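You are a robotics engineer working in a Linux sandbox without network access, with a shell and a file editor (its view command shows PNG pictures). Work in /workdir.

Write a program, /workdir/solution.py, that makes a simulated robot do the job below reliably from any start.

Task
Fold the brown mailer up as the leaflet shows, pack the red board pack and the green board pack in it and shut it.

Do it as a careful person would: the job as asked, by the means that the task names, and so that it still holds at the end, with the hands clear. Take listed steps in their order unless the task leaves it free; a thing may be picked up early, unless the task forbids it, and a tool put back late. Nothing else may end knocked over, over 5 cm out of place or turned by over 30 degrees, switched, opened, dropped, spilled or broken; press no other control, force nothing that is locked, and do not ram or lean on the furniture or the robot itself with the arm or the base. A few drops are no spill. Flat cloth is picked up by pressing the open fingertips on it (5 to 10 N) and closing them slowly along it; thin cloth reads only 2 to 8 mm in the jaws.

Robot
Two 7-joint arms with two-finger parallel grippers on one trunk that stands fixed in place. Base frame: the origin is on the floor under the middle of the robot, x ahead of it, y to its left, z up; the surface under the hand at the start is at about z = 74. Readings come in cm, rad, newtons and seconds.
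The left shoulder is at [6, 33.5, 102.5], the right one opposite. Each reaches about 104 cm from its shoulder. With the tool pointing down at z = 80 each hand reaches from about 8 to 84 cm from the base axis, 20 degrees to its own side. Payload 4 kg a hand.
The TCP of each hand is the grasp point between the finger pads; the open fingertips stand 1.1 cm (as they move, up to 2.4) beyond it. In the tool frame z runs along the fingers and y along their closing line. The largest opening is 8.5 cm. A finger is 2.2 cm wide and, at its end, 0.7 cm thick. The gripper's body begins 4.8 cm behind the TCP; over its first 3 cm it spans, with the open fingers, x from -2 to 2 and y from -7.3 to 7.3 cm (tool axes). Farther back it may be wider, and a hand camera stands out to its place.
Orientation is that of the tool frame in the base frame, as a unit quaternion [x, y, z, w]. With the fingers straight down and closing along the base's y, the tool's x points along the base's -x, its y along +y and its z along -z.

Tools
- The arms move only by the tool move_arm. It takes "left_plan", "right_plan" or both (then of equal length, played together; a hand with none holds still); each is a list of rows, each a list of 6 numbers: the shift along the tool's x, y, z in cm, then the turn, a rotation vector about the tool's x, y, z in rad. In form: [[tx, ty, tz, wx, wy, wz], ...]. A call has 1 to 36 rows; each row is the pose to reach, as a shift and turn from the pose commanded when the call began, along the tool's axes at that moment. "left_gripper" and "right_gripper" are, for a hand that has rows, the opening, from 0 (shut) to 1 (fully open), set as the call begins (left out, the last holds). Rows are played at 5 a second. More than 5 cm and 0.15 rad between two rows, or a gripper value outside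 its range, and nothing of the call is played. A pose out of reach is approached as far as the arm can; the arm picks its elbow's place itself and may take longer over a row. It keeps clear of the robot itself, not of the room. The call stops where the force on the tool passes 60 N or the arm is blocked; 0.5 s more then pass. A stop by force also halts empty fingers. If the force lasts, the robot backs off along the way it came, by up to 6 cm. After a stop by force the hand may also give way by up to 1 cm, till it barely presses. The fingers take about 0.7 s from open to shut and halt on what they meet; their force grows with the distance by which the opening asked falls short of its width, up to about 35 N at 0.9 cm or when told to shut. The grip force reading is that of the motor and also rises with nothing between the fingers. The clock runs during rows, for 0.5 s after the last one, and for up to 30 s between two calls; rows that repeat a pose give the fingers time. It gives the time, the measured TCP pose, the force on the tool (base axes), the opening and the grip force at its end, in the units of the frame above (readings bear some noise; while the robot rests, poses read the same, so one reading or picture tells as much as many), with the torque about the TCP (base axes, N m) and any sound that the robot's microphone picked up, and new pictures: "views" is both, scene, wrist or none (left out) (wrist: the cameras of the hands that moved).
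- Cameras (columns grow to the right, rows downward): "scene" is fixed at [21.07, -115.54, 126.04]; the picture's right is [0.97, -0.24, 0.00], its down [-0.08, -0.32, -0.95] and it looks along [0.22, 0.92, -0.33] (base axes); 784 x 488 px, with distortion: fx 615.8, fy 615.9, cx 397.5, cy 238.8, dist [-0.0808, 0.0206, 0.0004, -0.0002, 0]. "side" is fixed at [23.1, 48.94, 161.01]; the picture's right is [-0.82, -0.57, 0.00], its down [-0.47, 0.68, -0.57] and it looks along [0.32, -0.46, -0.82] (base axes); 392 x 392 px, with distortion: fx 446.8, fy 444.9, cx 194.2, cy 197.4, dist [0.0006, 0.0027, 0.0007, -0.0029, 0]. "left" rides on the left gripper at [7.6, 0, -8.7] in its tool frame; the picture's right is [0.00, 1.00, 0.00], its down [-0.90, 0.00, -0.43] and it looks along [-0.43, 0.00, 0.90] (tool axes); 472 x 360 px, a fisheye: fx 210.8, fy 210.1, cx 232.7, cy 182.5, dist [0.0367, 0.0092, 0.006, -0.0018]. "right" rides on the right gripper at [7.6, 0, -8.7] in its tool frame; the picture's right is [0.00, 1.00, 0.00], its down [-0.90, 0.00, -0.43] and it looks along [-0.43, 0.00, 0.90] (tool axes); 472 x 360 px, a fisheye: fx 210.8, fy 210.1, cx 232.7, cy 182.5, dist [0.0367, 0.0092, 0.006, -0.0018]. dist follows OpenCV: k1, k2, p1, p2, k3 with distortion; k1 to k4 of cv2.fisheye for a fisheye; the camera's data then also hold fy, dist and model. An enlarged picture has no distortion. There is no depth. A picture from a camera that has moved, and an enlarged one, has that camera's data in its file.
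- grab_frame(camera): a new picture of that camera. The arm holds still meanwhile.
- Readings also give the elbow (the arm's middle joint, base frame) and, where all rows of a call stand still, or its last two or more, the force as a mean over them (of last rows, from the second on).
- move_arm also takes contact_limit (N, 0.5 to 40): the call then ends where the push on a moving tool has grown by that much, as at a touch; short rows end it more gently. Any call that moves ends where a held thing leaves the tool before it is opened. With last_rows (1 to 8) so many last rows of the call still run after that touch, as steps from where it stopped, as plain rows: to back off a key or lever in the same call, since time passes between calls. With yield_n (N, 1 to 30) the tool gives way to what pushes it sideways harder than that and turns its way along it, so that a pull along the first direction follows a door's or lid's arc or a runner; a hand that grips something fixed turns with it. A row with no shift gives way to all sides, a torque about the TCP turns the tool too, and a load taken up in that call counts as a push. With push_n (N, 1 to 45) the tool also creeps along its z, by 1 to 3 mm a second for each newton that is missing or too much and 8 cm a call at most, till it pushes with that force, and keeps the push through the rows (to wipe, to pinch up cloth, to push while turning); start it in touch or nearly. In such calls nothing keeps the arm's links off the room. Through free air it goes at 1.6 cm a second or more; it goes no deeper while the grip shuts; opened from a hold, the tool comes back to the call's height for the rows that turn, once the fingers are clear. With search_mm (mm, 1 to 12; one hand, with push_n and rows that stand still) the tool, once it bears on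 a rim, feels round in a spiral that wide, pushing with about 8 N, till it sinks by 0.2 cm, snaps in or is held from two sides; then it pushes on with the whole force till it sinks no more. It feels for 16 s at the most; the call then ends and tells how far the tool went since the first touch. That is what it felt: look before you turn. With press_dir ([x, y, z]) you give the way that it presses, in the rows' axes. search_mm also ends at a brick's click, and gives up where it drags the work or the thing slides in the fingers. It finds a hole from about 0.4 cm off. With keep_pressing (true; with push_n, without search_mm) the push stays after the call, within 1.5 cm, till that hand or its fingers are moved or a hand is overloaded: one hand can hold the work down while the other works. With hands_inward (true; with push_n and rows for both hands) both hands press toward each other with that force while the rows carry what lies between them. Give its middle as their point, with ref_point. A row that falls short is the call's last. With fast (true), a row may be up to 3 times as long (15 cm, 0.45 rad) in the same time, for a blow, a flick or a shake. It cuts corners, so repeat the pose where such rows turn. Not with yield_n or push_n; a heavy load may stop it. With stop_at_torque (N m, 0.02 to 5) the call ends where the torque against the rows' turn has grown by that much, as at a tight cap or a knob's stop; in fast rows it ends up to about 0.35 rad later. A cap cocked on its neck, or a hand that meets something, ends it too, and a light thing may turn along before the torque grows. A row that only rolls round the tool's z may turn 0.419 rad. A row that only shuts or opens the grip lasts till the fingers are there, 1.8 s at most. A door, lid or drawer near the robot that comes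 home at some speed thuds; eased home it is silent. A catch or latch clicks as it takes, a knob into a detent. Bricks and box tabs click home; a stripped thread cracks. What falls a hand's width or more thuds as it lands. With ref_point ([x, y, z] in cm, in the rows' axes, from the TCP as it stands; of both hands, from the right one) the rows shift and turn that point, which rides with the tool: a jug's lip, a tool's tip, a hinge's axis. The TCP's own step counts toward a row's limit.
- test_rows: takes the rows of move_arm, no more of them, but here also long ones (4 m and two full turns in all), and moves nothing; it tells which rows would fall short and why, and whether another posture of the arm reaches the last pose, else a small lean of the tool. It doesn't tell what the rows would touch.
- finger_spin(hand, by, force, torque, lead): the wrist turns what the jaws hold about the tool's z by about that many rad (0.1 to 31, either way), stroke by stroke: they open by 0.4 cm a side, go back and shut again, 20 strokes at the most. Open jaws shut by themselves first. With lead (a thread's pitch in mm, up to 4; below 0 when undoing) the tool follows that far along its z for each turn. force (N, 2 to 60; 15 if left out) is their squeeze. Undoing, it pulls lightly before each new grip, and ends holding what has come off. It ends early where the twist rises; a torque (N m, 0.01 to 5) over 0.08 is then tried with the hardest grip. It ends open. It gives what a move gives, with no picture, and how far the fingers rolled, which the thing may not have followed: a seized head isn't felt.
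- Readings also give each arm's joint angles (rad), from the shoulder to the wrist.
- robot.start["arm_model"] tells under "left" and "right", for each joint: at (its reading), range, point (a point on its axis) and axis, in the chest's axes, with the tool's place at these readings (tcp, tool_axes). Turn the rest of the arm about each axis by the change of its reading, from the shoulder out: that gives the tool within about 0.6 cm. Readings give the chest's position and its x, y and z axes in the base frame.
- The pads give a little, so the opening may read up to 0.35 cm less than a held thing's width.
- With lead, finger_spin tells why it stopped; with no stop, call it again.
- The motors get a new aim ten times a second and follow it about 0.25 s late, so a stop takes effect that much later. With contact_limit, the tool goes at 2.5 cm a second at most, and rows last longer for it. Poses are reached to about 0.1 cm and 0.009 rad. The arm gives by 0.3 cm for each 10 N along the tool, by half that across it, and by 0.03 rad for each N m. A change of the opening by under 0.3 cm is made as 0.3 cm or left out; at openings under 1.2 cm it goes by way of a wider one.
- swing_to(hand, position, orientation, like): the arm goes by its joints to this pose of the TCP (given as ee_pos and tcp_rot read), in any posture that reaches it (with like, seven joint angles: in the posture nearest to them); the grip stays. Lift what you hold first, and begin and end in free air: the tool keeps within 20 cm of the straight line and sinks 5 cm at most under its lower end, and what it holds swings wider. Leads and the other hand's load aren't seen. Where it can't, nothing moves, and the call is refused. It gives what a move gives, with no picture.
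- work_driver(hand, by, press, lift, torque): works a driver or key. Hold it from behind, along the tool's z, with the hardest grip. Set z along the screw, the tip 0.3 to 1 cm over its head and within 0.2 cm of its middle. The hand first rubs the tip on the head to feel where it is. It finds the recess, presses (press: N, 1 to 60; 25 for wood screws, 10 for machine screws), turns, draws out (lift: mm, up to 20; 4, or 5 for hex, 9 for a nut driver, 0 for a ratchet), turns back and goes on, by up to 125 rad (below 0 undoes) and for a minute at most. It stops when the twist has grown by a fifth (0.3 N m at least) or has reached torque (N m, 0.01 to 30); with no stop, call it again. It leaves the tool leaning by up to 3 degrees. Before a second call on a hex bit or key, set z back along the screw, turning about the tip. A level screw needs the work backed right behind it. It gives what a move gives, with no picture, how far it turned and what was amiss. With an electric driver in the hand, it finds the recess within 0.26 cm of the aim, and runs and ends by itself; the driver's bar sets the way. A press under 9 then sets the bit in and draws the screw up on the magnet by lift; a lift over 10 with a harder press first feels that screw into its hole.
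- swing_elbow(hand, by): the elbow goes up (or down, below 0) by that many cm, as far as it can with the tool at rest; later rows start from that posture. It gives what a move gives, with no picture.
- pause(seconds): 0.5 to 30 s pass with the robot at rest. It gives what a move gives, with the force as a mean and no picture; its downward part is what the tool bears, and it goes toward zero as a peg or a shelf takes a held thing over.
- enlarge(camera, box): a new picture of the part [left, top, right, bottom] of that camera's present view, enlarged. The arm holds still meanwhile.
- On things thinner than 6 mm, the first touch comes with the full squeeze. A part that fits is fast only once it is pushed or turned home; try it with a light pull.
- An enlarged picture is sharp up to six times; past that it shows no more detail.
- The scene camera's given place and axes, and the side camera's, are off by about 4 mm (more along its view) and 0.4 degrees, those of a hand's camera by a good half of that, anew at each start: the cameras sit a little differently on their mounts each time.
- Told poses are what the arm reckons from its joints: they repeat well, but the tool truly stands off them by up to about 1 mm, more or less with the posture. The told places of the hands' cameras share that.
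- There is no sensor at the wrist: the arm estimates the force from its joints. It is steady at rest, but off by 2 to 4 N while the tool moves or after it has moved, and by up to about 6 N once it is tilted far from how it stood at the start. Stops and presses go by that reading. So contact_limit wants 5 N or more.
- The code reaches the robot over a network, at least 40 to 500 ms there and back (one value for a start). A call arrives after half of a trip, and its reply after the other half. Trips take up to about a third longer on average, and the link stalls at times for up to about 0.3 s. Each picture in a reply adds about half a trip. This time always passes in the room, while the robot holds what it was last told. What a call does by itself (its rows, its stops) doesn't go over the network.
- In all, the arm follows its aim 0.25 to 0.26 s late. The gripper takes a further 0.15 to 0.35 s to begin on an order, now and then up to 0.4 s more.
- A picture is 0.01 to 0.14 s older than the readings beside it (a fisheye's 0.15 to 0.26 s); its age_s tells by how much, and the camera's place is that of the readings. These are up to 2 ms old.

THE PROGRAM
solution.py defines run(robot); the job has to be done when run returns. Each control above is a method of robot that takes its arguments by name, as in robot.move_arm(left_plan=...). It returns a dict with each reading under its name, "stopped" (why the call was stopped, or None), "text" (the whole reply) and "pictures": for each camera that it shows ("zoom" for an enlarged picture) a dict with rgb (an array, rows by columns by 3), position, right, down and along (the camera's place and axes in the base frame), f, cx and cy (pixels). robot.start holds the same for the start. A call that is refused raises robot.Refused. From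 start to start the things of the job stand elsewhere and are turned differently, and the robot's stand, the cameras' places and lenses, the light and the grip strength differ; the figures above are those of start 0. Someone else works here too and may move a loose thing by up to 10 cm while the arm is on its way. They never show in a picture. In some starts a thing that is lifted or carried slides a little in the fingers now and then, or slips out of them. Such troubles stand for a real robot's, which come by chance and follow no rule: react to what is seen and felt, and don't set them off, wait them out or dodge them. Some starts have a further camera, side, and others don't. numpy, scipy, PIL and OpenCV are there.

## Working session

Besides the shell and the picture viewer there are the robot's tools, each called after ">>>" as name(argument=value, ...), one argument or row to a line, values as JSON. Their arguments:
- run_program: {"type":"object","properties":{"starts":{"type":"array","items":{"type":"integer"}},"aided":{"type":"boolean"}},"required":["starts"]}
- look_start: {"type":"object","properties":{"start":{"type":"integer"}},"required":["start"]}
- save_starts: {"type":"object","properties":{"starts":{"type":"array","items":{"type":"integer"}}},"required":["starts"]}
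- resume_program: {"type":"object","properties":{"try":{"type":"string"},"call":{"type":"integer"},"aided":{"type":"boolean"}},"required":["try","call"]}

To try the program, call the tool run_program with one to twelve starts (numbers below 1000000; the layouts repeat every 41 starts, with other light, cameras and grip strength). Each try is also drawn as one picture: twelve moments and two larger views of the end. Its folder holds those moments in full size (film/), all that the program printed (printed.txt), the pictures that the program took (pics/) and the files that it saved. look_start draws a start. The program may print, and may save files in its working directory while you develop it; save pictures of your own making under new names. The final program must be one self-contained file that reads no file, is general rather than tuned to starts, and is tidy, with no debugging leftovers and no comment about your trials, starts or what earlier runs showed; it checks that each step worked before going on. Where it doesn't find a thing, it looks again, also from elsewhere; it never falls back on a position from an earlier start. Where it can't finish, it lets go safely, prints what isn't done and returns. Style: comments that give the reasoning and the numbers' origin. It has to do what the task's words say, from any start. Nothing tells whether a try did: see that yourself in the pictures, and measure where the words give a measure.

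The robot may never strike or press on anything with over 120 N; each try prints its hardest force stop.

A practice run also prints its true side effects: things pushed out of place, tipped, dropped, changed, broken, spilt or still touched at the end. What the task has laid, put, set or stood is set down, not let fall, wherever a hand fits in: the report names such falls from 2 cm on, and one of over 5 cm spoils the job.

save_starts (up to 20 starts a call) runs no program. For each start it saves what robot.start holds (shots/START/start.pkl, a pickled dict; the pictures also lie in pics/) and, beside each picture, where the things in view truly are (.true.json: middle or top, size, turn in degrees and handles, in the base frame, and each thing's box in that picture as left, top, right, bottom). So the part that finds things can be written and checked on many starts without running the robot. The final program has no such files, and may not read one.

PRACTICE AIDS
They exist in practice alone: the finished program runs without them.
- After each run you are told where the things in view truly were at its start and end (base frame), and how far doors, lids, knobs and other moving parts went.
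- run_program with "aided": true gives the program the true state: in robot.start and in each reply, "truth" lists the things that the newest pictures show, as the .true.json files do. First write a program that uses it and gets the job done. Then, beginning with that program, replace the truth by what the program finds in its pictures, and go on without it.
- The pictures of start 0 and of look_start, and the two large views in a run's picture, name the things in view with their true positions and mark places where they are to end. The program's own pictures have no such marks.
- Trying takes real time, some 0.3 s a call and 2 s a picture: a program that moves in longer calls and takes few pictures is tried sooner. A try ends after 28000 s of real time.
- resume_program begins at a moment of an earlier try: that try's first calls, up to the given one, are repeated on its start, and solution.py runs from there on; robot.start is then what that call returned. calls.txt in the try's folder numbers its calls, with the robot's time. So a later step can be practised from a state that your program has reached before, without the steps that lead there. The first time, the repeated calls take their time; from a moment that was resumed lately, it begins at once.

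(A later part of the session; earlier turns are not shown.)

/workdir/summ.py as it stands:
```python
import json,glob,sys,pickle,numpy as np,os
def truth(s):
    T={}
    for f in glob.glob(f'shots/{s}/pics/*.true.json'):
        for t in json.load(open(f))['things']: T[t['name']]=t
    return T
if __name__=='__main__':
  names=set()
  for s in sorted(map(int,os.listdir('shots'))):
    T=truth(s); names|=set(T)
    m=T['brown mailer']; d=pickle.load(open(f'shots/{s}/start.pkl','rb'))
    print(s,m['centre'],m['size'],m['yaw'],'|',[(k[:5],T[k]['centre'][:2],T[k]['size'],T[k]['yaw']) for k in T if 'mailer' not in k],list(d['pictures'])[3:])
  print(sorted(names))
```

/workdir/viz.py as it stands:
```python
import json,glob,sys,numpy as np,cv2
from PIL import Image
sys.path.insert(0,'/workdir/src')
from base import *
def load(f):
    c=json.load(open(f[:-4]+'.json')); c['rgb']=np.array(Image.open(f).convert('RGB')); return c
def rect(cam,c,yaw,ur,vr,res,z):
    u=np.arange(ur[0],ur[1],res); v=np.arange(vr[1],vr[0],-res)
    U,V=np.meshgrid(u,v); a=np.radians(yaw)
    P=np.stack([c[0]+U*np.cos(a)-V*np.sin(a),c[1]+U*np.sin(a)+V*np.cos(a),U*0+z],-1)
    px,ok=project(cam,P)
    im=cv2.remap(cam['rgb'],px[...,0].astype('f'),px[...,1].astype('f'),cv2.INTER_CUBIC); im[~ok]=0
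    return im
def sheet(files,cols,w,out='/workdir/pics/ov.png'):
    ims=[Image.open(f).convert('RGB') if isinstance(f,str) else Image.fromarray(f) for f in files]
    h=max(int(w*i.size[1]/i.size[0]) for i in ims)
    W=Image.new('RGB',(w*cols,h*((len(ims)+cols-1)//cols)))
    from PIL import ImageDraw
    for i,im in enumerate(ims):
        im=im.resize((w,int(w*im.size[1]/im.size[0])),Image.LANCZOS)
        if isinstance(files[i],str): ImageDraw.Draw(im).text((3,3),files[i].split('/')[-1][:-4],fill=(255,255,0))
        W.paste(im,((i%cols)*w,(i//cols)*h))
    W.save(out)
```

```bash
cd /workdir && cat src/see.py
```

```text
TABLE = 74.0
FLOOR = Frame([0, 0, TABLE], 0)
CARD = 0.16
PACKS = ('red', 'green')
PACK = np.array([5.0, 6.8, 2.1])
HUES = {'mat': (0, 0), 'grey': (0.27, -0.29), 'card': (0.44, -0.54), 'red': (1.15, -0.2), 'green': (-0.22, -0.48)}
CELL = 0.5
GRID = np.dstack(np.meshgrid(np.arange(10, 115, CELL), np.arange(-70, 70, CELL), indexing='ij'))


def outline(corners, spacing=0.5):
    """Evenly spaced points round a polygon."""
    corners = np.array(corners, float)
    return np.vstack([np.linspace(a, b, int(np.linalg.norm(b - a) / spacing) + 1, endpoint=False)
                      for a, b in zip(corners, np.roll(corners, -1, axis=0))])


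def cut_panels():
    """Each panel of the blank: the panel it hangs on, a point of its crease, the crease's axis, its outline."""
    panels = {}

    def add(name, parent, crease, corners):
        crease = np.array([*crease, 0])
        panels[name] = parent, crease, unit(np.cross(crease, UP)), outline([(u, v, 0) for u, v in corners])

    for name, parent, v, half in (
            ('base', None, 1, [(8.84, -5.6), (8.84, 5.65)]),
            ('front', 'base', -5.6, [(8.6, -5.6), (8.6, -10.23), (1.05, -10.23), (0.7, -9.35)]),
            ('back', 'base', 5.65, [(8.6, 5.65), (8.6, 10.3)]),
            ('lid', 'back', 10.3, [(8, 10.3), (8, 21.32)]),
            ('tuck', 'lid', 21.32, [(7.6, 21.32), (7.6, 23.45), (7.33, 24.45), (6.6, 25.18), (5.6, 25.45)])):
        add(name, parent, (0, v), half + [(-a, b) for a, b in half[::-1]])
    ear = [(8.6, 5.85), (13.4, 5.9), (13.75, 6.3), (13.75, 8.55), (11.2, 9.95), (8.6, 10.1)]
    for s in (1, -1):
        for name, parent, u, corners in (
                ('back ear', 'back', 8.6, ear),
                ('front ear', 'front', 8.6, [(a, -b) for a, b in ear]),
                ('outer', 'base', 8.84, [(8.84, -5.65), (13.53, -5.65), (13.53, 5.65), (8.84, 5.65)]),
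                ('top', ('outer', s), 13.53, [(13.53, -5.65), (14.01, -5.35), (14.01, 5.35), (13.53, 5.65)]),
                ('inner', ('top', s), 14.01, [(14.01, -5.35), (18.6, -5.05), (18.6, 5.05), (14.01, 5.35)]),
                ('wing', 'lid', 8, [(8, 10.6), (9.4, 11.2), (10.7, 12.3), (11.6, 13.8), (11.9, 15.2), (11.9, 19.45),
                                    (8, 20.85)])):
            add((name, s), parent, (u * s, 0), [(a * s, b) for a, b in corners])
    return panels


PANELS = cut_panels()
EARS = list(itertools.product(('back ear', 'front ear'), (1, -1)))


def mailer_shape(folds):
    """The panels' outlines in the mailer's own frame, with the creases at these angles (0 if left out)."""
    placed, loops = {None: (np.eye(3), CARD / 2 * UP)}, []
    for name, (parent, crease, axis, points) in PANELS.items():
        axes, origin = placed[parent]
        bent = axes @ turn(axis, folds.get(name, 0))
        placed[name] = bent, origin + (axes - bent) @ crease
        loops.append(placed[name][1] + points @ bent.T)
    return loops


def block_shape(size):
    """The outlines of the top and the four sides of a block that stands on its frame's origin."""
    foot = np.array([(-1, -1, 0), (1, -1, 0), (1, 1, 0), (-1, 1, 0)]) * size / 2
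    top = foot + size[2] * UP
    return [outline(top, 0.3)] + [outline([foot[i - 1], foot[i], top[i], top[i - 1]], 0.3) for i in range(4)]


class View:
    """A picture with each pixel sorted by its hue."""

    def __init__(self, name, cam, mat=(-0.27, 0.27, 160)):
        self.name, self.cam = name, cam
        self.rgb = cv2.GaussianBlur(cam['rgb'].astype(np.float32), (0, 0), 0.7) + 4
        hue = np.log(self.rgb[..., [0, 2]] / self.rgb[..., 1:2])
        light = self.rgb.max(axis=2)
        blue = (hue[..., 1] - hue[..., 0] > 0.35) & (hue[..., 1] > 0.05) & (light > 60)
        self.mat = np.median(np.dstack([hue, light])[blue], axis=0) if blue.sum() > 3000 else mat
        off = np.stack([np.linalg.norm(hue - self.mat[:2] - h, axis=2) for h in HUES.values()])
        self.kind = np.where(light > 0.22 * self.mat[2], off.argmin(axis=0), -1)
        self.kind[(self.kind == 1) & (light < 0.6 * self.mat[2])] = -1
        self.signs = {}

    def sign(self, colour):
        """+1 where that colour is, below 0 where another is, 0 where it is too dark to tell (the hands)."""
        if colour not in self.signs:
            values = np.array([-1, -0.5, -1, 0, 0, 0], np.float32)
            values[list(HUES).index(colour)] = 1
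            sign = values[self.kind]
            if colour in ('red', 'green'):
                rim = (sign > 0) & (cv2.blur((sign > 0).astype(np.float32), (5, 5)) > 0.18)
                count, group = cv2.connectedComponents(cv2.dilate(rim.astype(np.uint8), np.ones((15, 15))))
                for k in range(1, count):
                    cv2.fillConvexPoly(sign, cv2.convexHull(np.argwhere((rim & (group == k)).T)), 1)
            self.signs[colour] = sign
        return self.signs[colour]

    def at(self, colour, points):
        px, ok = project(self.cam, points)
        px = np.where(ok[..., None], px, 0).round().astype(int)
        return np.where(ok, self.sign(colour)[px[..., 1], px[..., 0]], 0)

    def cover(self, loops, cam=None):
        """The pixels that these outlines (base frame) would fill."""
        mask = np.zeros(self.kind.shape, np.uint8)
        for loop in loops:
            cv2.fillPoly(mask, [np.clip(project(cam or self.cam, loop)[0] * 16, -1e5, 1e5).astype(np.int32)], 1, shift=4)
        return mask

    def edges(self, colour, loops, cam, reach):
        """Where the picture shows the edge of that colour near the silhouette of the outlines:
        which of their points, their outward normals, how many pixels off, and whether an edge was there."""
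        px, ok = project(cam, np.vstack(loops))
        parts = np.split(px, np.cumsum([len(loop) for loop in loops])[:-1])
        along = np.vstack([np.roll(p, -1, axis=0) - np.roll(p, 1, axis=0) for p in parts])
        normal = along[:, ::-1] * [1, -1] / (np.linalg.norm(along, axis=1, keepdims=True) + 1e-9)

        def sample(image, steps):
            at = (px[:, None] + normal[:, None] * np.array(steps)[:, None]).astype(np.float32)
            return cv2.remap(image, at[..., 0], at[..., 1], cv2.INTER_LINEAR)

        filled = sample(self.cover(loops, cam), [-4, -1.7, 1.7, 4]).astype(int)
        way = filled[:, :2].sum(axis=1) - filled[:, 2:].sum(axis=1)
        lit = sample(abs(self.sign(colour)), [-3, 3]).min(axis=1) > 0.25
        which = np.flatnonzero(ok & lit & (abs(way) == 2))
        if not len(which):
            return which, normal[which], np.zeros(0), np.zeros(0, bool)
        px, normal = px[which], normal[which] * np.sign(way[which])[:, None]
        steps = np.arange(-reach - 3, reach + 4)
        sign, rgb = sample(self.sign(colour), steps), sample(self.rgb, steps)
        contrast = sign[:, :-6] + sign[:, 1:-5] + sign[:, 2:-4] - sign[:, 4:-2] - sign[:, 5:-1] - sign[:, 6:]
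        best = (contrast - 0.08 * abs(steps[3:-3])).argmax(axis=1)
        row = np.arange(len(px))
        near = rgb[row[:, None], best[:, None] + np.arange(7)]
        span = near[:, :1] - near[:, 6:]
        share = np.clip(((near - near[:, 6:]) * span).sum(axis=2) / ((span**2).sum(axis=2) + 1), 0, 1)
        return which, normal, steps[best] + share.sum(axis=1) - 0.5, contrast[row, best] > 3.6


def search(views, colour, loops, yaws, within):
    """The frame on the table in which these outlines are best covered by that colour in all the views."""
    inner = np.vstack([loop.mean(axis=0) + t * (loop - loop.mean(axis=0)) for loop in loops
                       for t in np.linspace(0.05, 0.98, 16)])
    level = 2 * np.round(inner[:, 2] / 2)
    maps = {}
    for z in np.unique(level):
        points = np.dstack([GRID, np.full(GRID.shape[:2], TABLE + z)])
        signs = np.array([v.at(colour, points) for v in views])
        bare = np.any([v.at('mat', points) > 0 for v in views], axis=0)
        maps[z] = (signs.sum(axis=0) / np.maximum((signs != 0).sum(axis=0), 1.5) - 0.7 * bare).astype(np.float32)
    half = int(np.linalg.norm(inner[:, :2], axis=1).max() / CELL) + 2
    best = -np.inf, None
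    for yaw in yaws:
        cells = np.round(inner[:, :2] @ turn(UP, yaw)[:2, :2].T / CELL).astype(int) + half
        score, count = 0, 0
        for z in maps:
            stencil = np.zeros((2 * half + 1,) * 2, np.float32)
            stencil[tuple(cells[level == z].T)] = 1
            score, count = score + cv2.filter2D(maps[z], -1, stencil), count + stencil.sum()
        score = np.where(within, cv2.GaussianBlur(score / count, (0, 0), 1), -9)
        if score.max() > best[0]:
            best = score.max(), Frame([*GRID.reshape(-1, 2)[score.argmax()], TABLE], yaw)
    return best[1]


def fit(views, colour, outlines, start, leeway, camera=lambda p, view: view.cam, reaches=(10, 8, 6, 4, 3, 3)):
    """Adjusts the numbers p till outlines(p) lie on the edges in the views. Returns them and the share of the
    silhouette that then has an edge on it."""
    start, leeway = np.array(start, float), np.array(leeway, float)
    p, swell = start.copy(), 0.0
    for reach in reaches:
        loops = outlines(p)
        tried = [p] + list(p + 0.01 * np.diag(leeway))
        moved = [np.vstack(outlines(q)) for q in tried]
        slopes, misses, seen = [], [], []
        for view in views:
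            which, normal, miss, found = view.edges(colour, loops, camera(p, view), reach)
            out = np.array([(project(camera(q, view), m[which])[0] * normal).sum(axis=1) for q, m in zip(tried, moved)])
            slopes.append(np.column_stack([(out[1:] - out[0]).T / 0.01, np.full(len(which), 0.3)]))
            misses.append(miss - swell)
            seen.append(found)
        slopes, misses, seen = np.vstack(slopes), np.hstack(misses), np.hstack(seen)
        step = np.zeros(len(p) + 1)
        for _ in range(4):
            weight = 0.3 * seen / (1 + ((misses - slopes @ step) / (0.05 * reach**2 + 0.2))**2)
            step = np.linalg.solve((slopes.T * weight) @ slopes + np.eye(len(step)),
                                   slopes.T @ (weight * misses) - np.append((p - start) / leeway, swell / 0.3))
        p, swell = p + step[:-1] * leeway, swell + 0.3 * step[-1]
    return p, (seen & (abs(misses - slopes @ step) < 2)).sum() / max(len(seen), 30)


def placed(loops, p):
    """Outlines set on the table at x, y and yaw, the first three of p."""
    frame = Frame([p[0], p[1], TABLE], p[2])
    return [frame.at(loop) for loop in loops]


def footprint(loops):
    """The cells of GRID under these outlines."""
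    mask = np.zeros(GRID.shape[:2], np.uint8)
    for loop in loops:
        cv2.fillPoly(mask, [np.round((loop[:, :2] - GRID[0, 0]) / CELL).astype(np.int32)[:, ::-1]], 1)
    return mask


def remounted(cam, error):
    """The camera shifted (cm) and turned (degrees) along its own axes."""
    axes = np.column_stack([cam['right'], cam['down'], cam['along']])
    right, down, along = (axes @ Rot.from_rotvec(np.radians(error[3:])).as_matrix()).T
    return dict(cam, position=cam['position'] + axes @ error[:3], right=right, down=down, along=along)


def match_mailer(views, frame, folds):
    """From this guess on, the mailer's frame and crease angles that suit the views, led by how well they do."""
    shape = mailer_shape(folds)
    p = fit(views, 'card', lambda p: placed(shape, p), [*frame.origin[:2], frame.yaw], [2, 2, 6], reaches=(16, 12, 8, 5))[0]
    folds = dict(folds)
    creases = [name for name in PANELS if name != 'base' and name not in EARS]

    def overlap(change):
        name, angle = change
        loops = placed(mailer_shape({**folds, name: angle}), p)
        return sum((view.cover(loops) * view.sign('card')).sum() for view in views) - 1.5 * abs(angle - folds[name])

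    for _ in range(5):
        name, angle = max(itertools.product(creases, range(0, 101, 15)), key=overlap)
        if overlap((name, angle)) < overlap((name, folds[name])) + 20:
            break
        folds[name] = angle
    p, quality = fit(views, 'card', lambda p: placed(mailer_shape({**folds, **dict(zip(creases, p[3:]))}), p),
                     [*p, *(folds[name] for name in creases)],
                     [1, 1, 3] + [1 if abs(folds[name]) < 5 else 4 for name in creases], reaches=(8, 6, 4, 3, 3))
    folds.update(zip(creases, p[3:]))
    for ear in EARS:
        if folds[PANELS[ear][0]] > 60 and folds['outer', ear[1]] < 60:
            folds[ear] = ear_angle(next(view for view in views if SIDE[view.name] != ear[1]), p, folds, ear)
    return quality, Frame([p[0], p[1], TABLE], p[2]), folds


def ear_angle(view, p, folds, ear):
    """An ear stands in front of other card, so it shows only by its shade: it is darker than what lies flat."""
    def cover(names, angle):
        loops = dict(zip(PANELS, placed(mailer_shape({**folds, ear: angle}), p)))
        return (view.cover([loops[name] for name in names]) > 0) & (view.sign('card') > 0)

    light = view.rgb[..., 0] / np.percentile(view.rgb[cover(PANELS, 0), 0], 90)
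    shade = np.clip(0.68 - light, -0.15, 0.15) * ~cover(('front', 'back', 'lid', ('wing', ear[1])), 0)
    return max(range(-12, 101, 4), key=lambda angle: shade[cover([ear], angle)].sum())


class Bench:
    """What the pictures have shown of the table and the things on it."""

    def __init__(self, robot):
        self.robot = robot
        self.mounts = {hand: np.zeros(6) for hand in HANDS}
        self.box, self.folds, self.packs = None, dict.fromkeys(PANELS, 0.0), {}
        self.free = self.heights = self.edge = self.foot = None

    def view(self, hand):
        return View(hand, remounted(self.robot.grab_frame(camera=hand)['pictures'][hand], self.mounts[hand]))

    def calibrate(self, views):
        flat = mailer_shape({})
        rough = search(views, 'card', flat, range(0, 360, 4), True)

        def camera(p, view):
            return remounted(view.cam, p[3:].reshape(2, 6)[HANDS.index(view.name)])

        p, quality = fit(views, 'card', lambda p: placed(flat, p), [*rough.origin[:2], rough.yaw] + [0] * 12,
                         [2, 2, 10] + [0.25] * 12, camera)
        self.robot.log('calibrate', p.round(2).tolist(), quality)
        if quality < 0.75:
            return False
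        self.box = Frame([p[0], p[1], TABLE], p[2])
        self.mounts = {hand: self.mounts[hand] + error for hand, error in zip(HANDS, p[3:].reshape(2, 6))}
        return True

    def map_table(self, views):
        points = np.dstack([GRID, np.full(GRID.shape[:2], TABLE)])
        blank = footprint([self.box.at(loop) for loop in mailer_shape({})])
        bare = np.sum([view.at('mat', points) > 0 for view in views], axis=0)
        mat = cv2.morphologyEx((bare > 0).astype(np.uint8), cv2.MORPH_OPEN, np.ones((5, 5)))
        parts = cv2.connectedComponents(cv2.morphologyEx(mat | blank, cv2.MORPH_CLOSE, np.ones((5, 5))))[1]
        table = (parts == np.median(parts[blank > 0])).astype(np.uint8)
        self.free = cv2.morphologyEx(table, cv2.MORPH_CLOSE, np.ones((21, 21)), borderValue=0) > 0
        x = GRID[:, :1, 0]
        self.edge = np.percentile(np.where(table & mat, x, 99).min(axis=0)[table.any(axis=0)], 40)
        far = np.where(~self.free & (x > self.edge + 15), x, 999).min(axis=0)
        spanned = ndimage.binary_erosion(far > self.edge + 25, iterations=4)
        self.foot = np.percentile(far[spanned], 5)
        off = ndimage.distance_transform_edt(~self.free) * CELL
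        self.heights = np.where(spanned, np.clip(1.4 * (x - far), 0, 27), np.minimum(1.4 * off, 10) * (x > self.edge))

    def room(self, balls, taken=None):
        """How far the balls stay from what stands round the mat, from the raised card and from the other packs."""
        tops = np.dstack([GRID, TABLE + self.heights])[::3, ::3].reshape(-1, 3)
        tops = np.vstack([tops, self.box.at(np.vstack(mailer_shape(self.folds)))]
                         + [pack.at(block_shape(PACK)[0]) for colour, pack in self.packs.items() if colour != taken])
        tops = tops[tops[:, 2] > TABLE + 0.8]
        level = np.linalg.norm(balls[:, None, :2] - tops[:, :2], axis=2)
        return (np.hypot(level, np.maximum(balls[:, 2:3] - tops[:, 2], 0)) - balls[:, 3:]).min()

    def find_box(self, views, hoped):
        guesses = [{**self.folds, **hoped}, self.folds][:1 + bool(hoped)]
        found = [match_mailer(views, self.box, folds) for folds in guesses]
        if max(match[0] for match in found) < 0.75:
            found += [match_mailer(views, search(views, 'card', mailer_shape(folds), range(0, 360, 5), self.free), folds)
                      for folds in guesses]
        quality, box, folds = max(found, key=lambda match: match[0] + 0.03 * (match is found[0]))
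        self.quality = quality
        if quality > 0.65:
            self.box = box
            self.folds.update(folds)
        return quality > 0.65

    def box_has_moved(self, view):
        shape, was = mailer_shape(self.folds), [*self.box.origin[:2], self.box.yaw]
        p, quality = fit([view], 'card', lambda p: placed(shape, p), was, [1, 1, 3], reaches=(12, 8, 5, 4))
        self.robot.log('confirm', (p - was).round(2).tolist(), round(quality, 2))
        return False

    def find_pack(self, views, colour, unless_within=0.0):
        block = block_shape(PACK)
        rough = search(views, colour, block, range(0, 180, 15), ndimage.binary_dilation(self.free, iterations=6))
        p, quality = max((fit(views, colour, lambda p: placed(block, p), [*rough.origin[:2], rough.yaw + off], [2, 2, 15])
                          for off in (0, 45, 90, 135)), key=lambda found: found[1])
        self.robot.log('pack', colour, p.round(2).tolist(), round(quality, 2))
        was = self.packs.get(colour, FLOOR)
        if quality > 0.55 and np.linalg.norm(p[:2] - was.origin[:2]) >= unless_within:
            self.packs[colour] = Frame([p[0], p[1], TABLE], wrap(2 * p[2], 2 * was.yaw) / 2)
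        return quality > 0.55
```

```bash
cd /workdir && cat src/dev.py src/exp.py; ./lg s2 x turn | tail -50; echo ------; ./lg s6 x turn | tail -40
```

```text
import json as _json
SHORT={'front wall':'F','back wall':'B','lid':'L','tuck flap':'T','left back ear':'lbe','left front ear':'lfe','right back ear':'rbe','right front ear':'rfe',
 'left outer wall':'lo','left wall top':'lt','left inner wall':'li','right outer wall':'ro','right wall top':'rt','right inner wall':'ri','left lid wing':'lw','right lid wing':'rw'}
class Dev:
    """Wraps the robot and logs each call."""
    def __init__(s,robot):
        s._r=robot; s.start=robot.start; s.Refused=robot.Refused; s.n=0; s.f=open('log.txt','w'); s.tag=''; s.truth={}
        s.last=robot.start; s.note(robot.start,'start')
    def log(s,*a):
        print(*a,file=s.f); s.f.flush()
    def note(s,r,name):
        T={t['name']:t for t in r.get('truth',[])}; s.truth.update(T)
        line=f"{s.n} {name[:4]} {s.tag} "
        if 'left_ee_pos' in r:
            s.last=r
            for h in HANDS: line+=f"{h[0].upper()}{np.round(r[h+'_ee_pos'],1).tolist()} f{np.round(r[h+'_wrist_force']).astype(int).tolist()} o{r[h+'_opening']} "
            if 'brown mailer' in T: m=T['brown mailer']; line+=f"| {m['centre']} y{m['yaw']:.0f} t{m['tilt']} "
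            line+=' '.join(f"{v}{T['brown mailer '+k]['now']:.0f}" for k,v in SHORT.items() if 'brown mailer '+k in T)
            ex=[l for l in r['text'].split('\n') if not l.startswith(('time_s','left_','right_','chest','left joints allow','right joints allow'))]
            s.log(line.replace(', ',','),*ex)
        with open('truth.jsonl','a') as f: f.write(_json.dumps({'n':s.n,'tag':s.tag,'truth':r.get('truth',[]),'r':{k:v for k,v in r.items() if k.startswith(('left_','right_','time'))}})+'\n')
    def __getattr__(s,name):
        fn=getattr(s._r,name)
        def call(**kw):
            r=fn(**kw); s.n+=1; s.note(r,name); return r
        return call
    def snap(s,P,cam='scene',half=16):
        c=s.cams[cam]; px,_=project(c,np.array([P],float)); x,y=px[0]
        w=c['f']*half/np.linalg.norm(np.array(P)-c['position']); H,W=c['rgb'].shape[:2]; h=w*H/W
        x=np.clip(x,w,W-w); y=np.clip(y,h,H-h)
        return s.enlarge(camera=cam,box=[int(x-w),int(y-h),int(x+w),int(y+h)])
    def expect(s,side=0,**kw):
        L={v:k for k,v in SHORT.items()}
        for k,(a,b) in kw.items():
            k={0:'',1:'r',-1:'l'}[side]+k; t=s.truth.get('brown mailer '+L[k])
            if t and not a<=t['now']<=b: raise Trouble(f"expected {k} in {a,b}: {t['now']}")
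    def check(s,B):
        save_state(B)
        if not s.truth: return s.log('SEEN',f'q{B.quality:.2f}',B.box.origin[:2].round(2),round(B.box.yaw,1),' '.join(f'{nm(k)}{v:.0f}' for k,v in B.folds.items() if abs(v)>4))
        T=Bench(s); set_truth(T)
        s.log('SEEN',s.n,f'q{B.quality:.2f}',(B.box.origin-T.box.origin)[:2].round(2).tolist(),round(wrap(B.box.yaw-T.box.yaw),1),' '.join(f'{nm(k)}{B.folds[k]:.0f}/{v:.0f}' for k,v in T.folds.items() if abs(v-B.folds[k])>(16 if k in EARS else 5)),
              *[f'{c}{d:.1f}' for c in T.packs if (d:=np.linalg.norm(B.packs[c].origin-T.packs[c].origin))>0.5])
    def getcams(s):
        s.cams={}
        for c in ('scene','side'):
            if c in s.start.get('pictures',{}): s.cams[c]=s.start['pictures'][c]
            else:
                try: s.cams[c]=s.grab_frame(camera=c)['pictures'][c]
                except s.Refused: pass

def true_frame(robot):
    T={t['name'][13:]:t for t in robot.last['truth'] if t['name'].startswith('brown mailer')}
    a=[];b=[]
    if '' in T: a.append((0,0)); b.append(T['']['centre'][:2])
    if 'inside' in T: a.append((0,0.4)); b.append(T['inside']['top'][:2])
    for k,p in (('front wall',(0,-5.6)),('back wall',(0,5.62)),('left outer wall',(-8.84,0)),('right outer wall',(8.84,0))):
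        if k in T: a.append(p); b.append(T[k]['pivot'][:2])
    for k,p in (('left wall top',(-13.53,0)),('right wall top',(13.53,0)),('left inner wall',(-14.01,0)),('right inner wall',(14.01,0)),('lid',(0,10.3))):
        if k in T and abs(T[k]['pivot'][2]-74.1)<0.15: a.append(p); b.append(T[k]['pivot'][:2])
    a=np.array(a,float);b=np.array(b,float); ca=a.mean(0);cb=b.mean(0)
    za=(a-ca)@[1,1j]; zb=(b-cb)@[1,1j]; w=(zb*za.conj()).sum()
    if '' in T: w+=30*np.exp(1j*np.radians(T['']['yaw']))
    w/=abs(w); c=cb@[1,1j]-w*(ca@[1,1j])
    return Frame([c.real,c.imag,74],np.degrees(np.angle(w)))

TRUE_NAMES={'front':'front wall','back':'back wall','lid':'lid','tuck':'tuck flap'}
for _s,_n in ((1,'right'),(-1,'left')):
    for _k,_v in (('back ear','back ear'),('front ear','front ear'),('outer','outer wall'),('top','wall top'),('inner','inner wall'),('wing','lid wing')): TRUE_NAMES[_k,_s]=_n+' '+_v
def set_truth(B):
    robot=B.robot; B.box=true_frame(robot)
    for k,n in TRUE_NAMES.items():
        if 'brown mailer '+n in robot.truth: B.folds[k]=robot.truth['brown mailer '+n]['now']
    for c in PACKS:
        t=robot.truth.get(c+' board pack')
        if t: B.packs[c]=Frame([*t['centre'][:2],74],t['yaw'])
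def save_state(B):
    import pickle
    d={k:v for k,v in B.__dict__.items() if k!='robot'}; d['box']=(B.box.origin,B.box.yaw); d['packs']={c:(p.origin,p.yaw) for c,p in B.packs.items()}
    pickle.dump(d,open(f'state{B.robot.n:03d}.pkl','wb'))
def load_state(B):
    import pickle,base64,zlib
    d=pickle.loads(zlib.decompress(base64.b64decode(STATE))); B.__dict__.update(d)
    B.box=Frame(*d['box']); B.packs={c:Frame(*p) for c,p in d['packs'].items()}
def nm(k): return k if isinstance(k,str) else k[0].replace(' ','')+('+' if k[1]>0 else '-')+':'
def run(robot):
    robot=Dev(robot); robot.getcams()
    J=Job(robot); B=J.bench
    try:
        if robot.start['time_s']<1: J.survey()
        else: load_state(B); J.look({},None)
        J.work()
        robot.log('DONE',robot.last['time_s'])
    except Trouble as e: robot.log('TROUBLE end',e)
    robot.snap(J.box.origin+3*UP,half=22)
28 TURNING L:[36.2,10.5,78.0]o0.0 R:[25.3,5.5,80.4]o0.0 
confirm [-0.03, 0.01, -0.25] 0.85
30 L:[36.1,10.4,76.5]f[0,0,6] 
31 L:[36.2,10.4,76.4]f[-2,2,22] 
32 R:[25.5,5.7,77.0] 
33 R:[25.5,5.7,76.2] 
34 R:[26.4,6.0,76.2]f[-6,-1,2] 
36 R:[26.6,6.1,77.8] lt9 li10 
37 R:[28.4,6.8,79.3]f[-3,0,1] lt16 li44 
38 R:[25.5,5.7,79.0]f[0,2,1] lt2 li18 
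39 R:[25.1,5.6,80.9]o4.01 right hand out of reach, approached as far as the arm can: row 12 (row 12: the arm would meet the robot's body; short by 0.2 cm and 0.14 rad)
TROUBLE turning short
41 R:o4.79 
42 R:[23.0,4.7,85.3] [44.7,13.0] y21 
43 R:[23.0,4.7,90.3] 
44 L:[36.2,10.4,76.6]f[0,0,3]o0.85 R:[23.0,4.7,90.2] 
45 L:[39.1,10.8,79.6]f[0,2,-2] 
46 L:[39.0,10.7,84.6] 
52 TURNING L:[36.3,10.6,77.9]f[0,1,1]o0.0 R:[25.6,5.7,80.3]o0.0 
confirm [-0.09, 0.07, -0.09] 0.92
54 L:[36.3,10.4,76.5]f[-1,1,7] 
55 L:[36.3,10.4,76.4]f[-4,3,23] 
56 R:[25.2,5.6,81.0]o4.01 right hand out of reach, approached as far as the arm can: row 12 (row 12: the arm would meet the robot's body; short by 0.1 cm and 0.14 rad)
TROUBLE turning short
58 R:o4.79 
59 R:[23.0,4.7,85.4] 
60 R:[23.0,4.7,90.3] 
61 L:[36.3,10.4,76.6]f[-1,0,3]o0.82 
62 L:[39.2,10.9,79.7]f[-1,0,-1] 
63 L:[39.1,10.8,84.6] 
69 TURNING L:[36.3,10.6,77.9]o0.0 R:[25.5,5.7,80.5]o0.0 
confirm [-0.06, 0.15, 0.05] 0.94
71 L:[36.3,10.4,76.5]f[1,2,6] R:[25.5,5.7,80.6] 
72 L:[36.2,10.4,76.4]f[-1,4,21] R:[25.4,5.7,80.6] 
73 L:[36.3,10.4,76.4] R:[25.3,5.5,81.0]o4.01 right hand out of reach, approached as far as the arm can: row 12 (row 12: the arm would meet the robot's body; short by 0.0 cm and 0.14 rad)
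TROUBLE turning short
75 R:[25.2,5.5,81.0]o4.79 
76 R:[23.0,4.6,85.3] 
77 R:[23.0,4.7,90.3] 
78 L:[36.3,10.4,76.6]f[0,0,1]o0.82 R:[23.1,4.7,90.3] 
79 L:[39.1,10.7,79.6] 
80 L:[39.0,10.6,84.6] 
TROUBLE end turning
------
TROUBLE turning short
16 L:[39.2,1.3,85.2]o0.79 R:[50.2,2.3,84.5] 
17 L:[39.1,1.3,90.2] R:[50.2,2.3,84.4] 
18 L:[39.2,1.4,95.2] 
19 R:[50.2,2.3,84.5]o0.79 
20 R:[52.9,1.4,88.5] 
21 R:[52.9,1.4,93.6]f[-3,2,0] 
27 TURNING L:[38.5,-0.3,80.2]o0.0 R:[50.0,2.4,78.0]f[2,0,1]o0.0 
confirm [0.05, -0.14, -0.44] 0.85
29 L:[38.5,-0.3,80.3] R:[50.1,2.3,76.5]f[0,-1,4] 
30 R:[50.1,2.3,76.4]f[-3,-5,18] 
31 L:[38.6,-0.4,77.1] 
32 L:[38.5,-0.4,76.2] 
33 L:[39.4,-0.2,76.2]f[-6,-1,3] 
34 L:[39.7,-0.2,77.9] rt10 ri10 
35 L:[41.0,0.0,79.7]f[-8,1,8] rt5 ri45 
36 L:[38.6,-0.4,79.0]f[1,1,0] R:[50.2,2.3,76.4] rt0 ri18 
37 L:[38.1,-0.5,81.0]o4.0 
38 L:[39.0,-0.3,79.1] left hand out of reach, approached as far as the arm can: row 2 (row 2: the arm would meet the robot's body; short by 0.7 cm and 0.017 rad)
TROUBLE turning short
40 L:[39.0,-0.3,79.2]o4.81 
41 left hand out of reach, approached as far as the arm can: row 1 (row 1: the arm would meet the robot's body; short by 1.2 cm and 0.0 rad)
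42 L:[39.0,-0.4,84.2] 
43 L:[39.0,-0.3,84.2] R:[50.2,2.3,76.7]f[0,1,2]o0.79 
44 L:[39.1,-0.3,84.2] R:[52.8,1.3,79.4] 
45 L:[39.0,-0.3,84.2] R:[52.8,1.3,84.4]f[0,1,-1] 
51 TURNING L:[38.5,-0.4,80.4]o0.0 R:[50.1,2.3,78.0]o0.0 
confirm [0.0, -0.07, -0.51] 0.72
53 R:[50.1,2.4,76.5]f[-1,0,5] 
54 L:[38.4,-0.4,80.4] R:[50.1,2.4,76.4]f[-3,-3,18] 
55 L:[38.2,-0.4,81.1]o4.0 
56 L:[39.1,-0.2,79.1] left hand out of reach, approached as far as the arm can: row 2 (row 2: the arm would meet the robot's body; short by 0.7 cm and 0.017 rad)
TROUBLE turning short
58 L:[39.1,-0.2,79.2]o4.81 
59 left hand out of reach, approached as far as the arm can: row 1 (row 1: the arm would meet the robot's body; short by 1.3 cm and 0.0 rad)
60 L:[39.0,-0.2,84.2] 
61 L:[39.1,-0.2,84.2] R:[50.1,2.4,76.6]f[1,2,2]o0.79 
62 R:[52.9,1.4,79.4] 
63 R:[52.8,1.5,84.4] 
TROUBLE end turning
```

```bash
cd /workdir && ls runs | tail -6; cat > /tmp/jp.py <<'E'
import json,sys,numpy as np
from scipy.spatial.transform import Rotation as R
d=sys.argv[1]; h=sys.argv[2]; ns=[int(x) for x in sys.argv[3:]]
for l in open(d+'/truth.jsonl'):
    j=json.loads(l)
    if j['n'] in ns and h+'_ee_pos' in j['r']:
        r=j['r']; A=R.from_quat(r[h+'_tcp_rot']).as_matrix(); p=np.array(r[h+'_ee_pos'])
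        print(j['n'],'tcp',p.round(1),'wrist',(p-31*A[:,2]).round(1),'elbow',r[h+'_elbow'],np.degrees(r[h+'_joint angles']).round())
E
python3 /tmp/jp.py runs/041_start2 right 2 13 14 28 38 39 56; python3 /tmp/jp.py runs/041_start6 left 1 2 3 6 9 12 13 14 15 27 36 37 38 41 42; grep -n "body\|short" runs/041_start6/log.txt | cut -c1-400 | head -5; grep PLAN runs/041_start*/log.txt; grep -h "robot's body" runs/*/log.txt | grep -v "^.* turning" | cut -c1-150 | head -20
```

```text
040_start12
040_start18
041_start14
041_start18
041_start2
041_start6
2 tcp [ 42.  -22.  104.4] wrist [ 41.9 -21.9 135.4] elbow [13.4, -32.09, 143.9] [ 11.  10.  -7.  96.   1.  74. 142.]
13 tcp [ 50.  -26.   96.4] wrist [ 50.  -26.  127.4] elbow [21.59, -25.0, 140.81] [ 29.  24.  29.  94. -13.  65. -27.]
14 tcp [ 53.3 -16.5  80.9] wrist [ 59.2 -22.  110.8] elbow [34.92, -20.99, 130.59] [ 24.  48.  21.  85. -31.  63. -33.]
28 tcp [25.3  5.5 80.4] wrist [ 25.4   5.6 111.4] elbow [15.5, -10.19, 136.58] [ 69.  36.   8. 108.  -8.  37. -35.]
38 tcp [25.5  5.7 79. ] wrist [ 25.9   5.8 109.9] elbow [16.41, -9.4, 135.7] [ 67.  38.   7. 108.  -8.  35. -34.]
39 tcp [25.1  5.6 80.9] wrist [ 11.8   0.4 108.3] elbow [-0.37, -8.29, 135.89] [ 106.   37.   36.  127.   22.    6. -162.]
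56 tcp [25.2  5.6 81. ] wrist [ 11.8   0.4 108.5] elbow [-0.19, -8.4, 136.1] [ 106.   36.   36.  127.   24.    6. -163.]
1 tcp [ 42.   22.  104.5] wrist [ 41.9  22.1 135.5] elbow [13.41, 32.3, 143.9] [ 10.  10.  -8.  96.   2.  74. 142.]
2 tcp [ 42.   22.  104.4] wrist [ 41.9  22.  135.4] elbow [13.51, 32.29, 143.9] [ 10.  10.  -9.  95.   2.  74. 142.]
3 tcp [ 42.   22.  104.3] wrist [ 41.9  22.  135.3] elbow [13.51, 32.29, 143.9] [ 10.  10.  -9.  96.   2.  74. 142.]
6 tcp [ 52.9  22.  104.4] wrist [ 52.9  22.  135.4] elbow [22.5, 27.8, 140.8] [19. 24. 10. 76. -4. 80. 41.]
13 tcp [50.  26.1 96.4] wrist [ 50.1  26.  127.4] elbow [21.68, 25.31, 140.82] [ 28.  24.  28.  94. -12.  65. -28.]
14 tcp [39.1  1.3 85.2] wrist [ 38.9   1.3 116.2] elbow [19.6, 13.99, 137.39] [ 56.  34.  18. 101. -13.  47. -44.]
27 tcp [38.5 -0.3 80.2] wrist [ 38.6  -0.6 111.2] elbow [20.61, 10.1, 134.61] [ 59.  40.  20. 101. -19.  42. -41.]
36 tcp [38.6 -0.4 79. ] wrist [ 39.1  -0.2 109.9] elbow [21.81, 9.99, 133.99] [ 57.  41.  18. 102. -19.  41. -39.]
37 tcp [38.1 -0.5 81. ] wrist [ 22.9  -3.3 107.8] elbow [4.29, 3.3, 132.3] [  95.   44.   44.  116.   -2.   19. -162.]
38 tcp [39.  -0.3 79.1] wrist [ 22.3  -3.5 105.1] elbow [4.3, 1.41, 130.3] [  94.   48.   42.  117.    8.   15. -174.]
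41 tcp [39.  -0.3 79.2] wrist [ 22.3  -3.6 105.1] elbow [4.29, 1.51, 130.31] [  94.   48.   42.  117.    8.   15. -174.]
42 tcp [39.  -0.4 84.2] wrist [ 39.   -0.4 115.2] elbow [20.91, 13.57, 136.7] [  54.   35.   13.   99.  -11.   47. -137.]
13:14 move turning L[39.1,1.3,85.2] f[0,1,0] o0.0 R[50.2,2.4,84.5] f[-1,0,-2] o0.0 | [58.7,3.6,74.1] y-169 t0 F0 B-0 L-0 lbe0 lfe-0 rbe0 rfe-0 lo-0 ro-0 rt-0 ri-0 rw0 left hand out of reach, approached as far as the arm can: row 10 (row 10: the arm would meet the other arm; short by 2.0 cm and 0.017 rad)
14:TROUBLE turning short
39:38 move turning L[39.0,-0.3,79.1] f[0,2,0] o4.0 R[50.2,2.3,76.4] f[-3,-4,18] o0.0 | [58.7,3.6,74.1] y-169 t0 F0 B0 L-0 lbe-0 lfe-0 rbe0 rfe0 lo-0 ro0 rt0 ri18 rw0 left hand out of reach, approached as far as the arm can: row 2 (row 2: the arm would meet the robot's body; short by 0.7 cm and 0.017 rad)
40:TROUBLE turning short
42:41 move turning L[39.0,-0.3,79.2] f[0,0,0] o4.81 R[50.2,2.3,76.4] f[-3,-4,18] o0.0 | [58.7,3.6,74.1] y-169 t0 F0 B0 L-0 lbe-0 lfe-0 rbe0 rfe0 lo-0 ro0 rt0 ri18 rw0 left hand out of reach, approached as far as the arm can: row 1 (row 1: the arm would meet the robot's body; short by 1.2 cm and 0.0 rad)
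runs/041_start14/log.txt:PLAN (np.True_, 18, np.float64(0.19393710501118744)) 18 right 180 90 (180, 35, -70)
runs/041_start18/log.txt:PLAN (np.True_, 16, np.float64(0.1967821300046727)) 16 right 180 90 (165, 35, -70)
runs/041_start2/log.txt:PLAN (np.True_, 21, np.float64(0.19678213000466738)) 21 right 180 90 (165, 35, -70)
runs/041_start2/log.txt:PLAN (np.True_, 21, np.float64(0.19678213000467448)) 21 right 180 90 (165, 35, -70)
runs/041_start2/log.txt:PLAN (np.True_, 21, np.float64(0.19678213000466382)) 21 right 180 90 (165, 35, -70)
runs/041_start6/log.txt:PLAN (np.True_, 26, np.float64(0.10770658823006063)) 26 left 180 -90 (150, 35, -70)
runs/041_start6/log.txt:PLAN (np.True_, 26, np.float64(0.10770658823007306)) 26 left 180 -90 (150, 35, -70)
runs/041_start6/log.txt:PLAN (np.True_, 26, np.float64(0.10770658823008017)) 26 left 180 -90 (150, 35, -70)
40 move back_wall L[20.5,-5.0,74.1] f[1,-1,-1] o0.0 R[50.9,-14.5,76.7] f[-8,-3,20] o0.0 | [49.8,-1.0,74.1] y89 t0 F72 lfe-1 lt1 left hand out of reach
89 move back_w L[47.4,14.5,76.8] f[-5,4,21] o0.0 R[19.9,5.1,78.6] f[-2,2,2] o0.0 | [46.1,1.0,74.1] y91 t0 F88 B8 L8 T2 lbe0 rbe0 rfe-12 ro-0 rt1 ri0 l
91 move back_w L[47.4,14.5,76.8] f[-5,4,20] o0.0 R[19.9,5.1,78.6] f[-2,2,2] o0.77 | [46.1,1.0,74.1] y91 t0 F88 B9 L8 T2 lbe0 rbe0 rfe-12 ro-0 rt1 ri0 
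94 move look L[47.4,17.9,82.5] f[-2,2,1] o0.8 R[19.9,5.1,78.5] f[-1,2,3] o0.8 | [46.9,1.6,74.8] y92 t7 F87 B2 L2 T2 lbe0 rbe0 rfe-12 ro-0 rt1 ri0 lw0 
```

```bash
cd /workdir; python3 -c "
import pickle
s=pickle.load(open('shots/0/start.pkl','rb')); print(s.keys()); import pprint; pprint.pprint(s['arm_model'])"
```

```text
dict_keys(['stopped', 'text', 'time_s', 'left_ee_pos', 'left_tcp_rot', 'left_wrist_force', 'left_torque', 'left_opening', 'left_gripper_force', 'left_joint angles', 'left_elbow', 'right_ee_pos', 'right_tcp_rot', 'right_wrist_force', 'right_torque', 'right_opening', 'right_gripper_force', 'right_joint angles', 'right_elbow', 'chest position', 'chest axes', 'pictures', 'arm_model'])
{'left': {'at': [0.05184, 0.38223, -0.64106, 1.48109, 0.23021, 1.3542, 2.43351],
          'axis': [[0.0, 0.0, -1.0],
                   [0.0519, 0.9987, 0.0],
                   [0.3725, -0.0194, 0.9278],
                   [0.5956, 0.7717, -0.2231],
                   [0.7422, -0.6349, -0.2146],
                   [0.65, 0.7599, -0.0001],
                   [0.0001, -0.0003, -1.0]],
          'point': [[6.0, 33.0, -12.84],
                    [6.03, 33.54, 0.0],
                    [13.9, 33.77, 19.52],
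                    [21.36, 32.87, 39.18],
                    [36.45, 19.14, 34.85],
                    [44.3, 12.4, 32.58],
                    [44.29, 12.38, 15.83]],
          'range': [[-3.05433, 3.05433],
                    [-2.19911, 2.19911],
                    [-3.05433, 3.05433],
                    [0.03491, 2.53073],
                    [-3.05433, 3.05433],
                    [-2.04204, 2.04204],
                    [-3.05433, 3.05433]],
          'slides': [False, False, False, False, False, False, False],
          'tcp': [44.29, 12.38, 1.63],
          'tool_axes': [[-1.0, -0.0005, -0.0001],
                        [-0.0005, 1.0, -0.0003],
                        [0.0001, -0.0003, -1.0]]},
 'right': {'at': [-0.36425,
                  0.59149,
                  -0.99292,
                  1.56521,
                  0.51138,
                  1.26589,
                  2.43473],
           'axis': [[0.0, 0.0, 1.0],
                    [0.3563, 0.9344, 0.0],
                    [-0.521, 0.1987, -0.8301],
                    [-0.455, 0.7581, 0.4671],
                    [-0.7251, -0.62, 0.2999],
                    [-0.6498, 0.7601, 0.0002],
                    [-0.0001, -0.0003, 1.0]],
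           'point': [[6.0, -33.0, -12.84],
                     [5.81, -33.5, 0.0],
                     [16.54, -38.28, 17.46],
                     [27.21, -41.97, 35.22],
                     [42.04, -28.57, 29.27],
                     [49.71, -21.99, 26.09],
                     [49.7, -21.97, 9.35]],
           'range': [[-3.05433, 3.05433],
                     [-2.19911, 2.19911],
                     [-3.05433, 3.05433],
                     [0.03491, 2.53073],
                     [-3.05433, 3.05433],
                     [-2.04204, 2.04204],
                     [-3.05433, 3.05433]],
           'slides': [False, False, False, False, False, False, False],
           'tcp': [49.7, -21.97, -4.86],
           'tool_axes': [[-1.0, -0.0005, -0.0001],
                         [-0.0005, 1.0, 0.0003],
                         [0.0001, 0.0003, -1.0]]}}
```

```bash
cd /workdir && grep -l "test_rows" runs/*/calls.txt | head; grep -h -i "would\b.*row\|reach" runs/00[2-9]*/printed.txt | head -8 | cut -c1-400; cat /tmp/plan.py; for r in 14 18; do python3 /tmp/jp.py runs/041_start$r right 30 32 34 36 38 39 40 41 42 43 44 45 46; done
```

```text
right hand out of reach, approached as far as the arm can: row 6 (row 6: joint 6 at its end (1 is at the shoulder); short by 2.2 cm and 0.052 rad)
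# offline dry run of the layout logic on the saved starts (true table from the start pictures)
import sys,time,pickle; sys.path.insert(0,'/workdir')
from solution import *
import solution as S
from summ import truth
from viz import sheet
class Stop(Exception): pass
class R:
    def __init__(s,st): s.start=st; s.out=[]
    def log(s,*a):
        if a[0] in('PLAN','PARK'): print('   ',*[np.round(x,1).tolist() if isinstance(x,(np.ndarray,float,tuple)) else x for x in a])
ims=[]
for s in (map(int,sys.argv[1:]) if len(sys.argv)>1 else range(20)):
    st=pickle.load(open(f'/workdir/shots/{s}/start.pkl','rb')); T=truth(s)
    J=Job(R(st)); B=J.bench; t=T['brown mailer']; B.box=Frame([*t['centre'][:2],74],t['yaw'])
    for c in PACKS: t=T[c+' board pack']; B.packs[c]=Frame([*t['centre'][:2],74],t['yaw'])
    B.map_table([View(k,c) for k,c in st['pictures'].items()])
    print(s,B.edge,B.foot,J.workplace(),B.box.origin[:2],B.box.yaw)
    im=np.zeros(GRID.shape[:2]+(3,),np.uint8); im[B.free]=(60,90,160); im[...,0]+=(B.heights*5).astype(np.uint8); im[J.work_area()==0]//=2; im[footprint([B.box.at(l) for l in mailer_shape({})])>0]=(190,140,90)
    def go(paths,**k):
        for h,P in paths.items():
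            e=min(ease(h,p) for p in P); J.arms.pose[h]=P[-1]
            if e<-1.5: print('    EASE',h,round(e,1))
    J.arms.pose={h:J.rest(h) for h in HANDS}
    J.go_both=go; J.arms.sync=lambda *a:None; J.press=J.flick=J.pinch=lambda *a:None; J.arms.opening=lambda h:J.w; B.view=lambda h:None; B.find_pack=lambda *a:True
    tp=J.take_pack
    def take(c,h,g): J.w=PACK[int(g[0]%180==0)]; tp(c,h,g)
    J.take_pack=take
    for c,col in zip(PACKS,((255,0,0),(0,255,0))):
        im[footprint([B.packs[c].at(block_shape(PACK)[0])])>0]=col
        if not J.well_placed(c):
            J.park(c); im[footprint([B.packs[c].at(block_shape(PACK)[0])])>0]=255
            if not J.well_placed(c): print('    STILL BAD',J.choose_grasp(c,PACKING_GRASPS))
    t0=time.time()
    try:
      for k in range(3):
        if not J.at_workplace(): side=J.handle_side(); J.arms.pose={h:J.rest(h) for h in HANDS}; J.turn_blank(); B.folds['inner',side]=40
    except Trouble as e: print('    TROUBLE',e)
    im=np.ascontiguousarray(im[::-1,::-1]); cv2.putText(im,str(s),(3,15),0,0.5,(255,255,0)); ims.append(im)
print(time.time()-t0); sheet(ims,5,280)
30 tcp [ 62.5 -16.6  76.9] wrist [ 69.2 -12.  106.8] elbow [41.7, -19.2, 120.1] [22. 65. 10. 50. -4. 79. 20.]
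32 tcp [ 62.4 -16.7  78.1] wrist [ 69.1 -12.  108. ] elbow [41.31, -19.3, 120.79] [22. 64. 10. 51. -4. 80. 20.]
34 tcp [ 64.8 -18.4  77. ] wrist [ 71.5 -14.  106.9] elbow [43.0, -20.69, 118.22] [19. 68. 10. 44. -4. 83. 21.]
36 tcp [ 64.8 -18.4  79.4] wrist [ 71.5 -14.  109.3] elbow [42.5, -20.89, 119.5] [19. 66. 10. 43. -4. 85. 21.]
38 tcp [60.4 -3.8 99.4] wrist [ 65.2 -10.4 129.3] elbow [34.69, -18.3, 129.47] [ 28.  50.  22.  43. -31.  96. -69.]
41 tcp [ 48.1 -22.1 104.3] wrist [ 47.9 -22.  135.3] elbow [17.2, -23.58, 141.9] [ 43.  20.  40.  87. -13.  78. -92.]
44 tcp [ 50.  -26.   96.4] wrist [ 50.1 -25.8 127.4] elbow [21.69, -25.81, 140.91] [ 27.  24.  25.  94. -11.  65. -29.]
45 tcp [54.  -4.3 80.5] wrist [ 53.9  -4.4 111.5] elbow [32.59, -16.9, 130.9] [32. 48.  3. 81. -3. 52. 18.]
30 tcp [ 54.2 -22.6  76.9] wrist [ 62.1 -21.5 106.8] elbow [38.3, -22.31, 127.31] [ 19.  54.  14.  79. -13.  64.   6.]
32 tcp [ 54.2 -22.6  78. ] wrist [ 62.1 -21.5 108. ] elbow [37.8, -22.41, 127.9] [ 19.  53.  15.  78. -13.  66.   5.]
34 tcp [ 57.4 -23.4  76.9] wrist [ 65.3 -22.2 106.9] elbow [39.89, -23.09, 125.29] [ 17.  57.  14.  71. -13.  69.   6.]
36 tcp [ 57.5 -23.4  79.4] wrist [ 65.5 -22.4 109.3] elbow [39.21, -23.5, 126.49] [ 17.  55.  14.  70. -12.  72.   6.]
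38 tcp [ 54.  -11.4  99.3] wrist [ 58.7 -18.  129.2] elbow [28.1, -20.69, 136.1] [ 30.  37.  28.  70. -30.  86. -57.]
41 tcp [ 50.  -26.   96.4] wrist [ 49.8 -26.  127.4] elbow [21.39, -25.31, 140.89] [ 28.  24.  28.  95. -12.  64. -28.]
42 tcp [ 38.  -22.1  80.4] wrist [ 38.2 -22.1 111.4] elbow [24.79, -26.2, 139.51] [ 21.  28.   4. 125.  -4.  27.  44.]
44 tcp [ 38.  -22.1  80.4] wrist [ 38.2 -22.1 111.4] elbow [24.79, -26.2, 139.51] [ 21.  28.   4. 125.  -4.  27.  45.]
45 tcp [ 38.  -22.1  80.4] wrist [ 38.1 -22.  111.4] elbow [24.79, -26.2, 139.51] [ 21.  28.   4. 125.  -4.  27.  45.]
46 tcp [ 38.3 -21.9  77. ] wrist [ 38.5 -21.5 108. ] elbow [28.01, -24.8, 137.39] [ 22.  34.   4. 126.  -4.  21.  44.]
```

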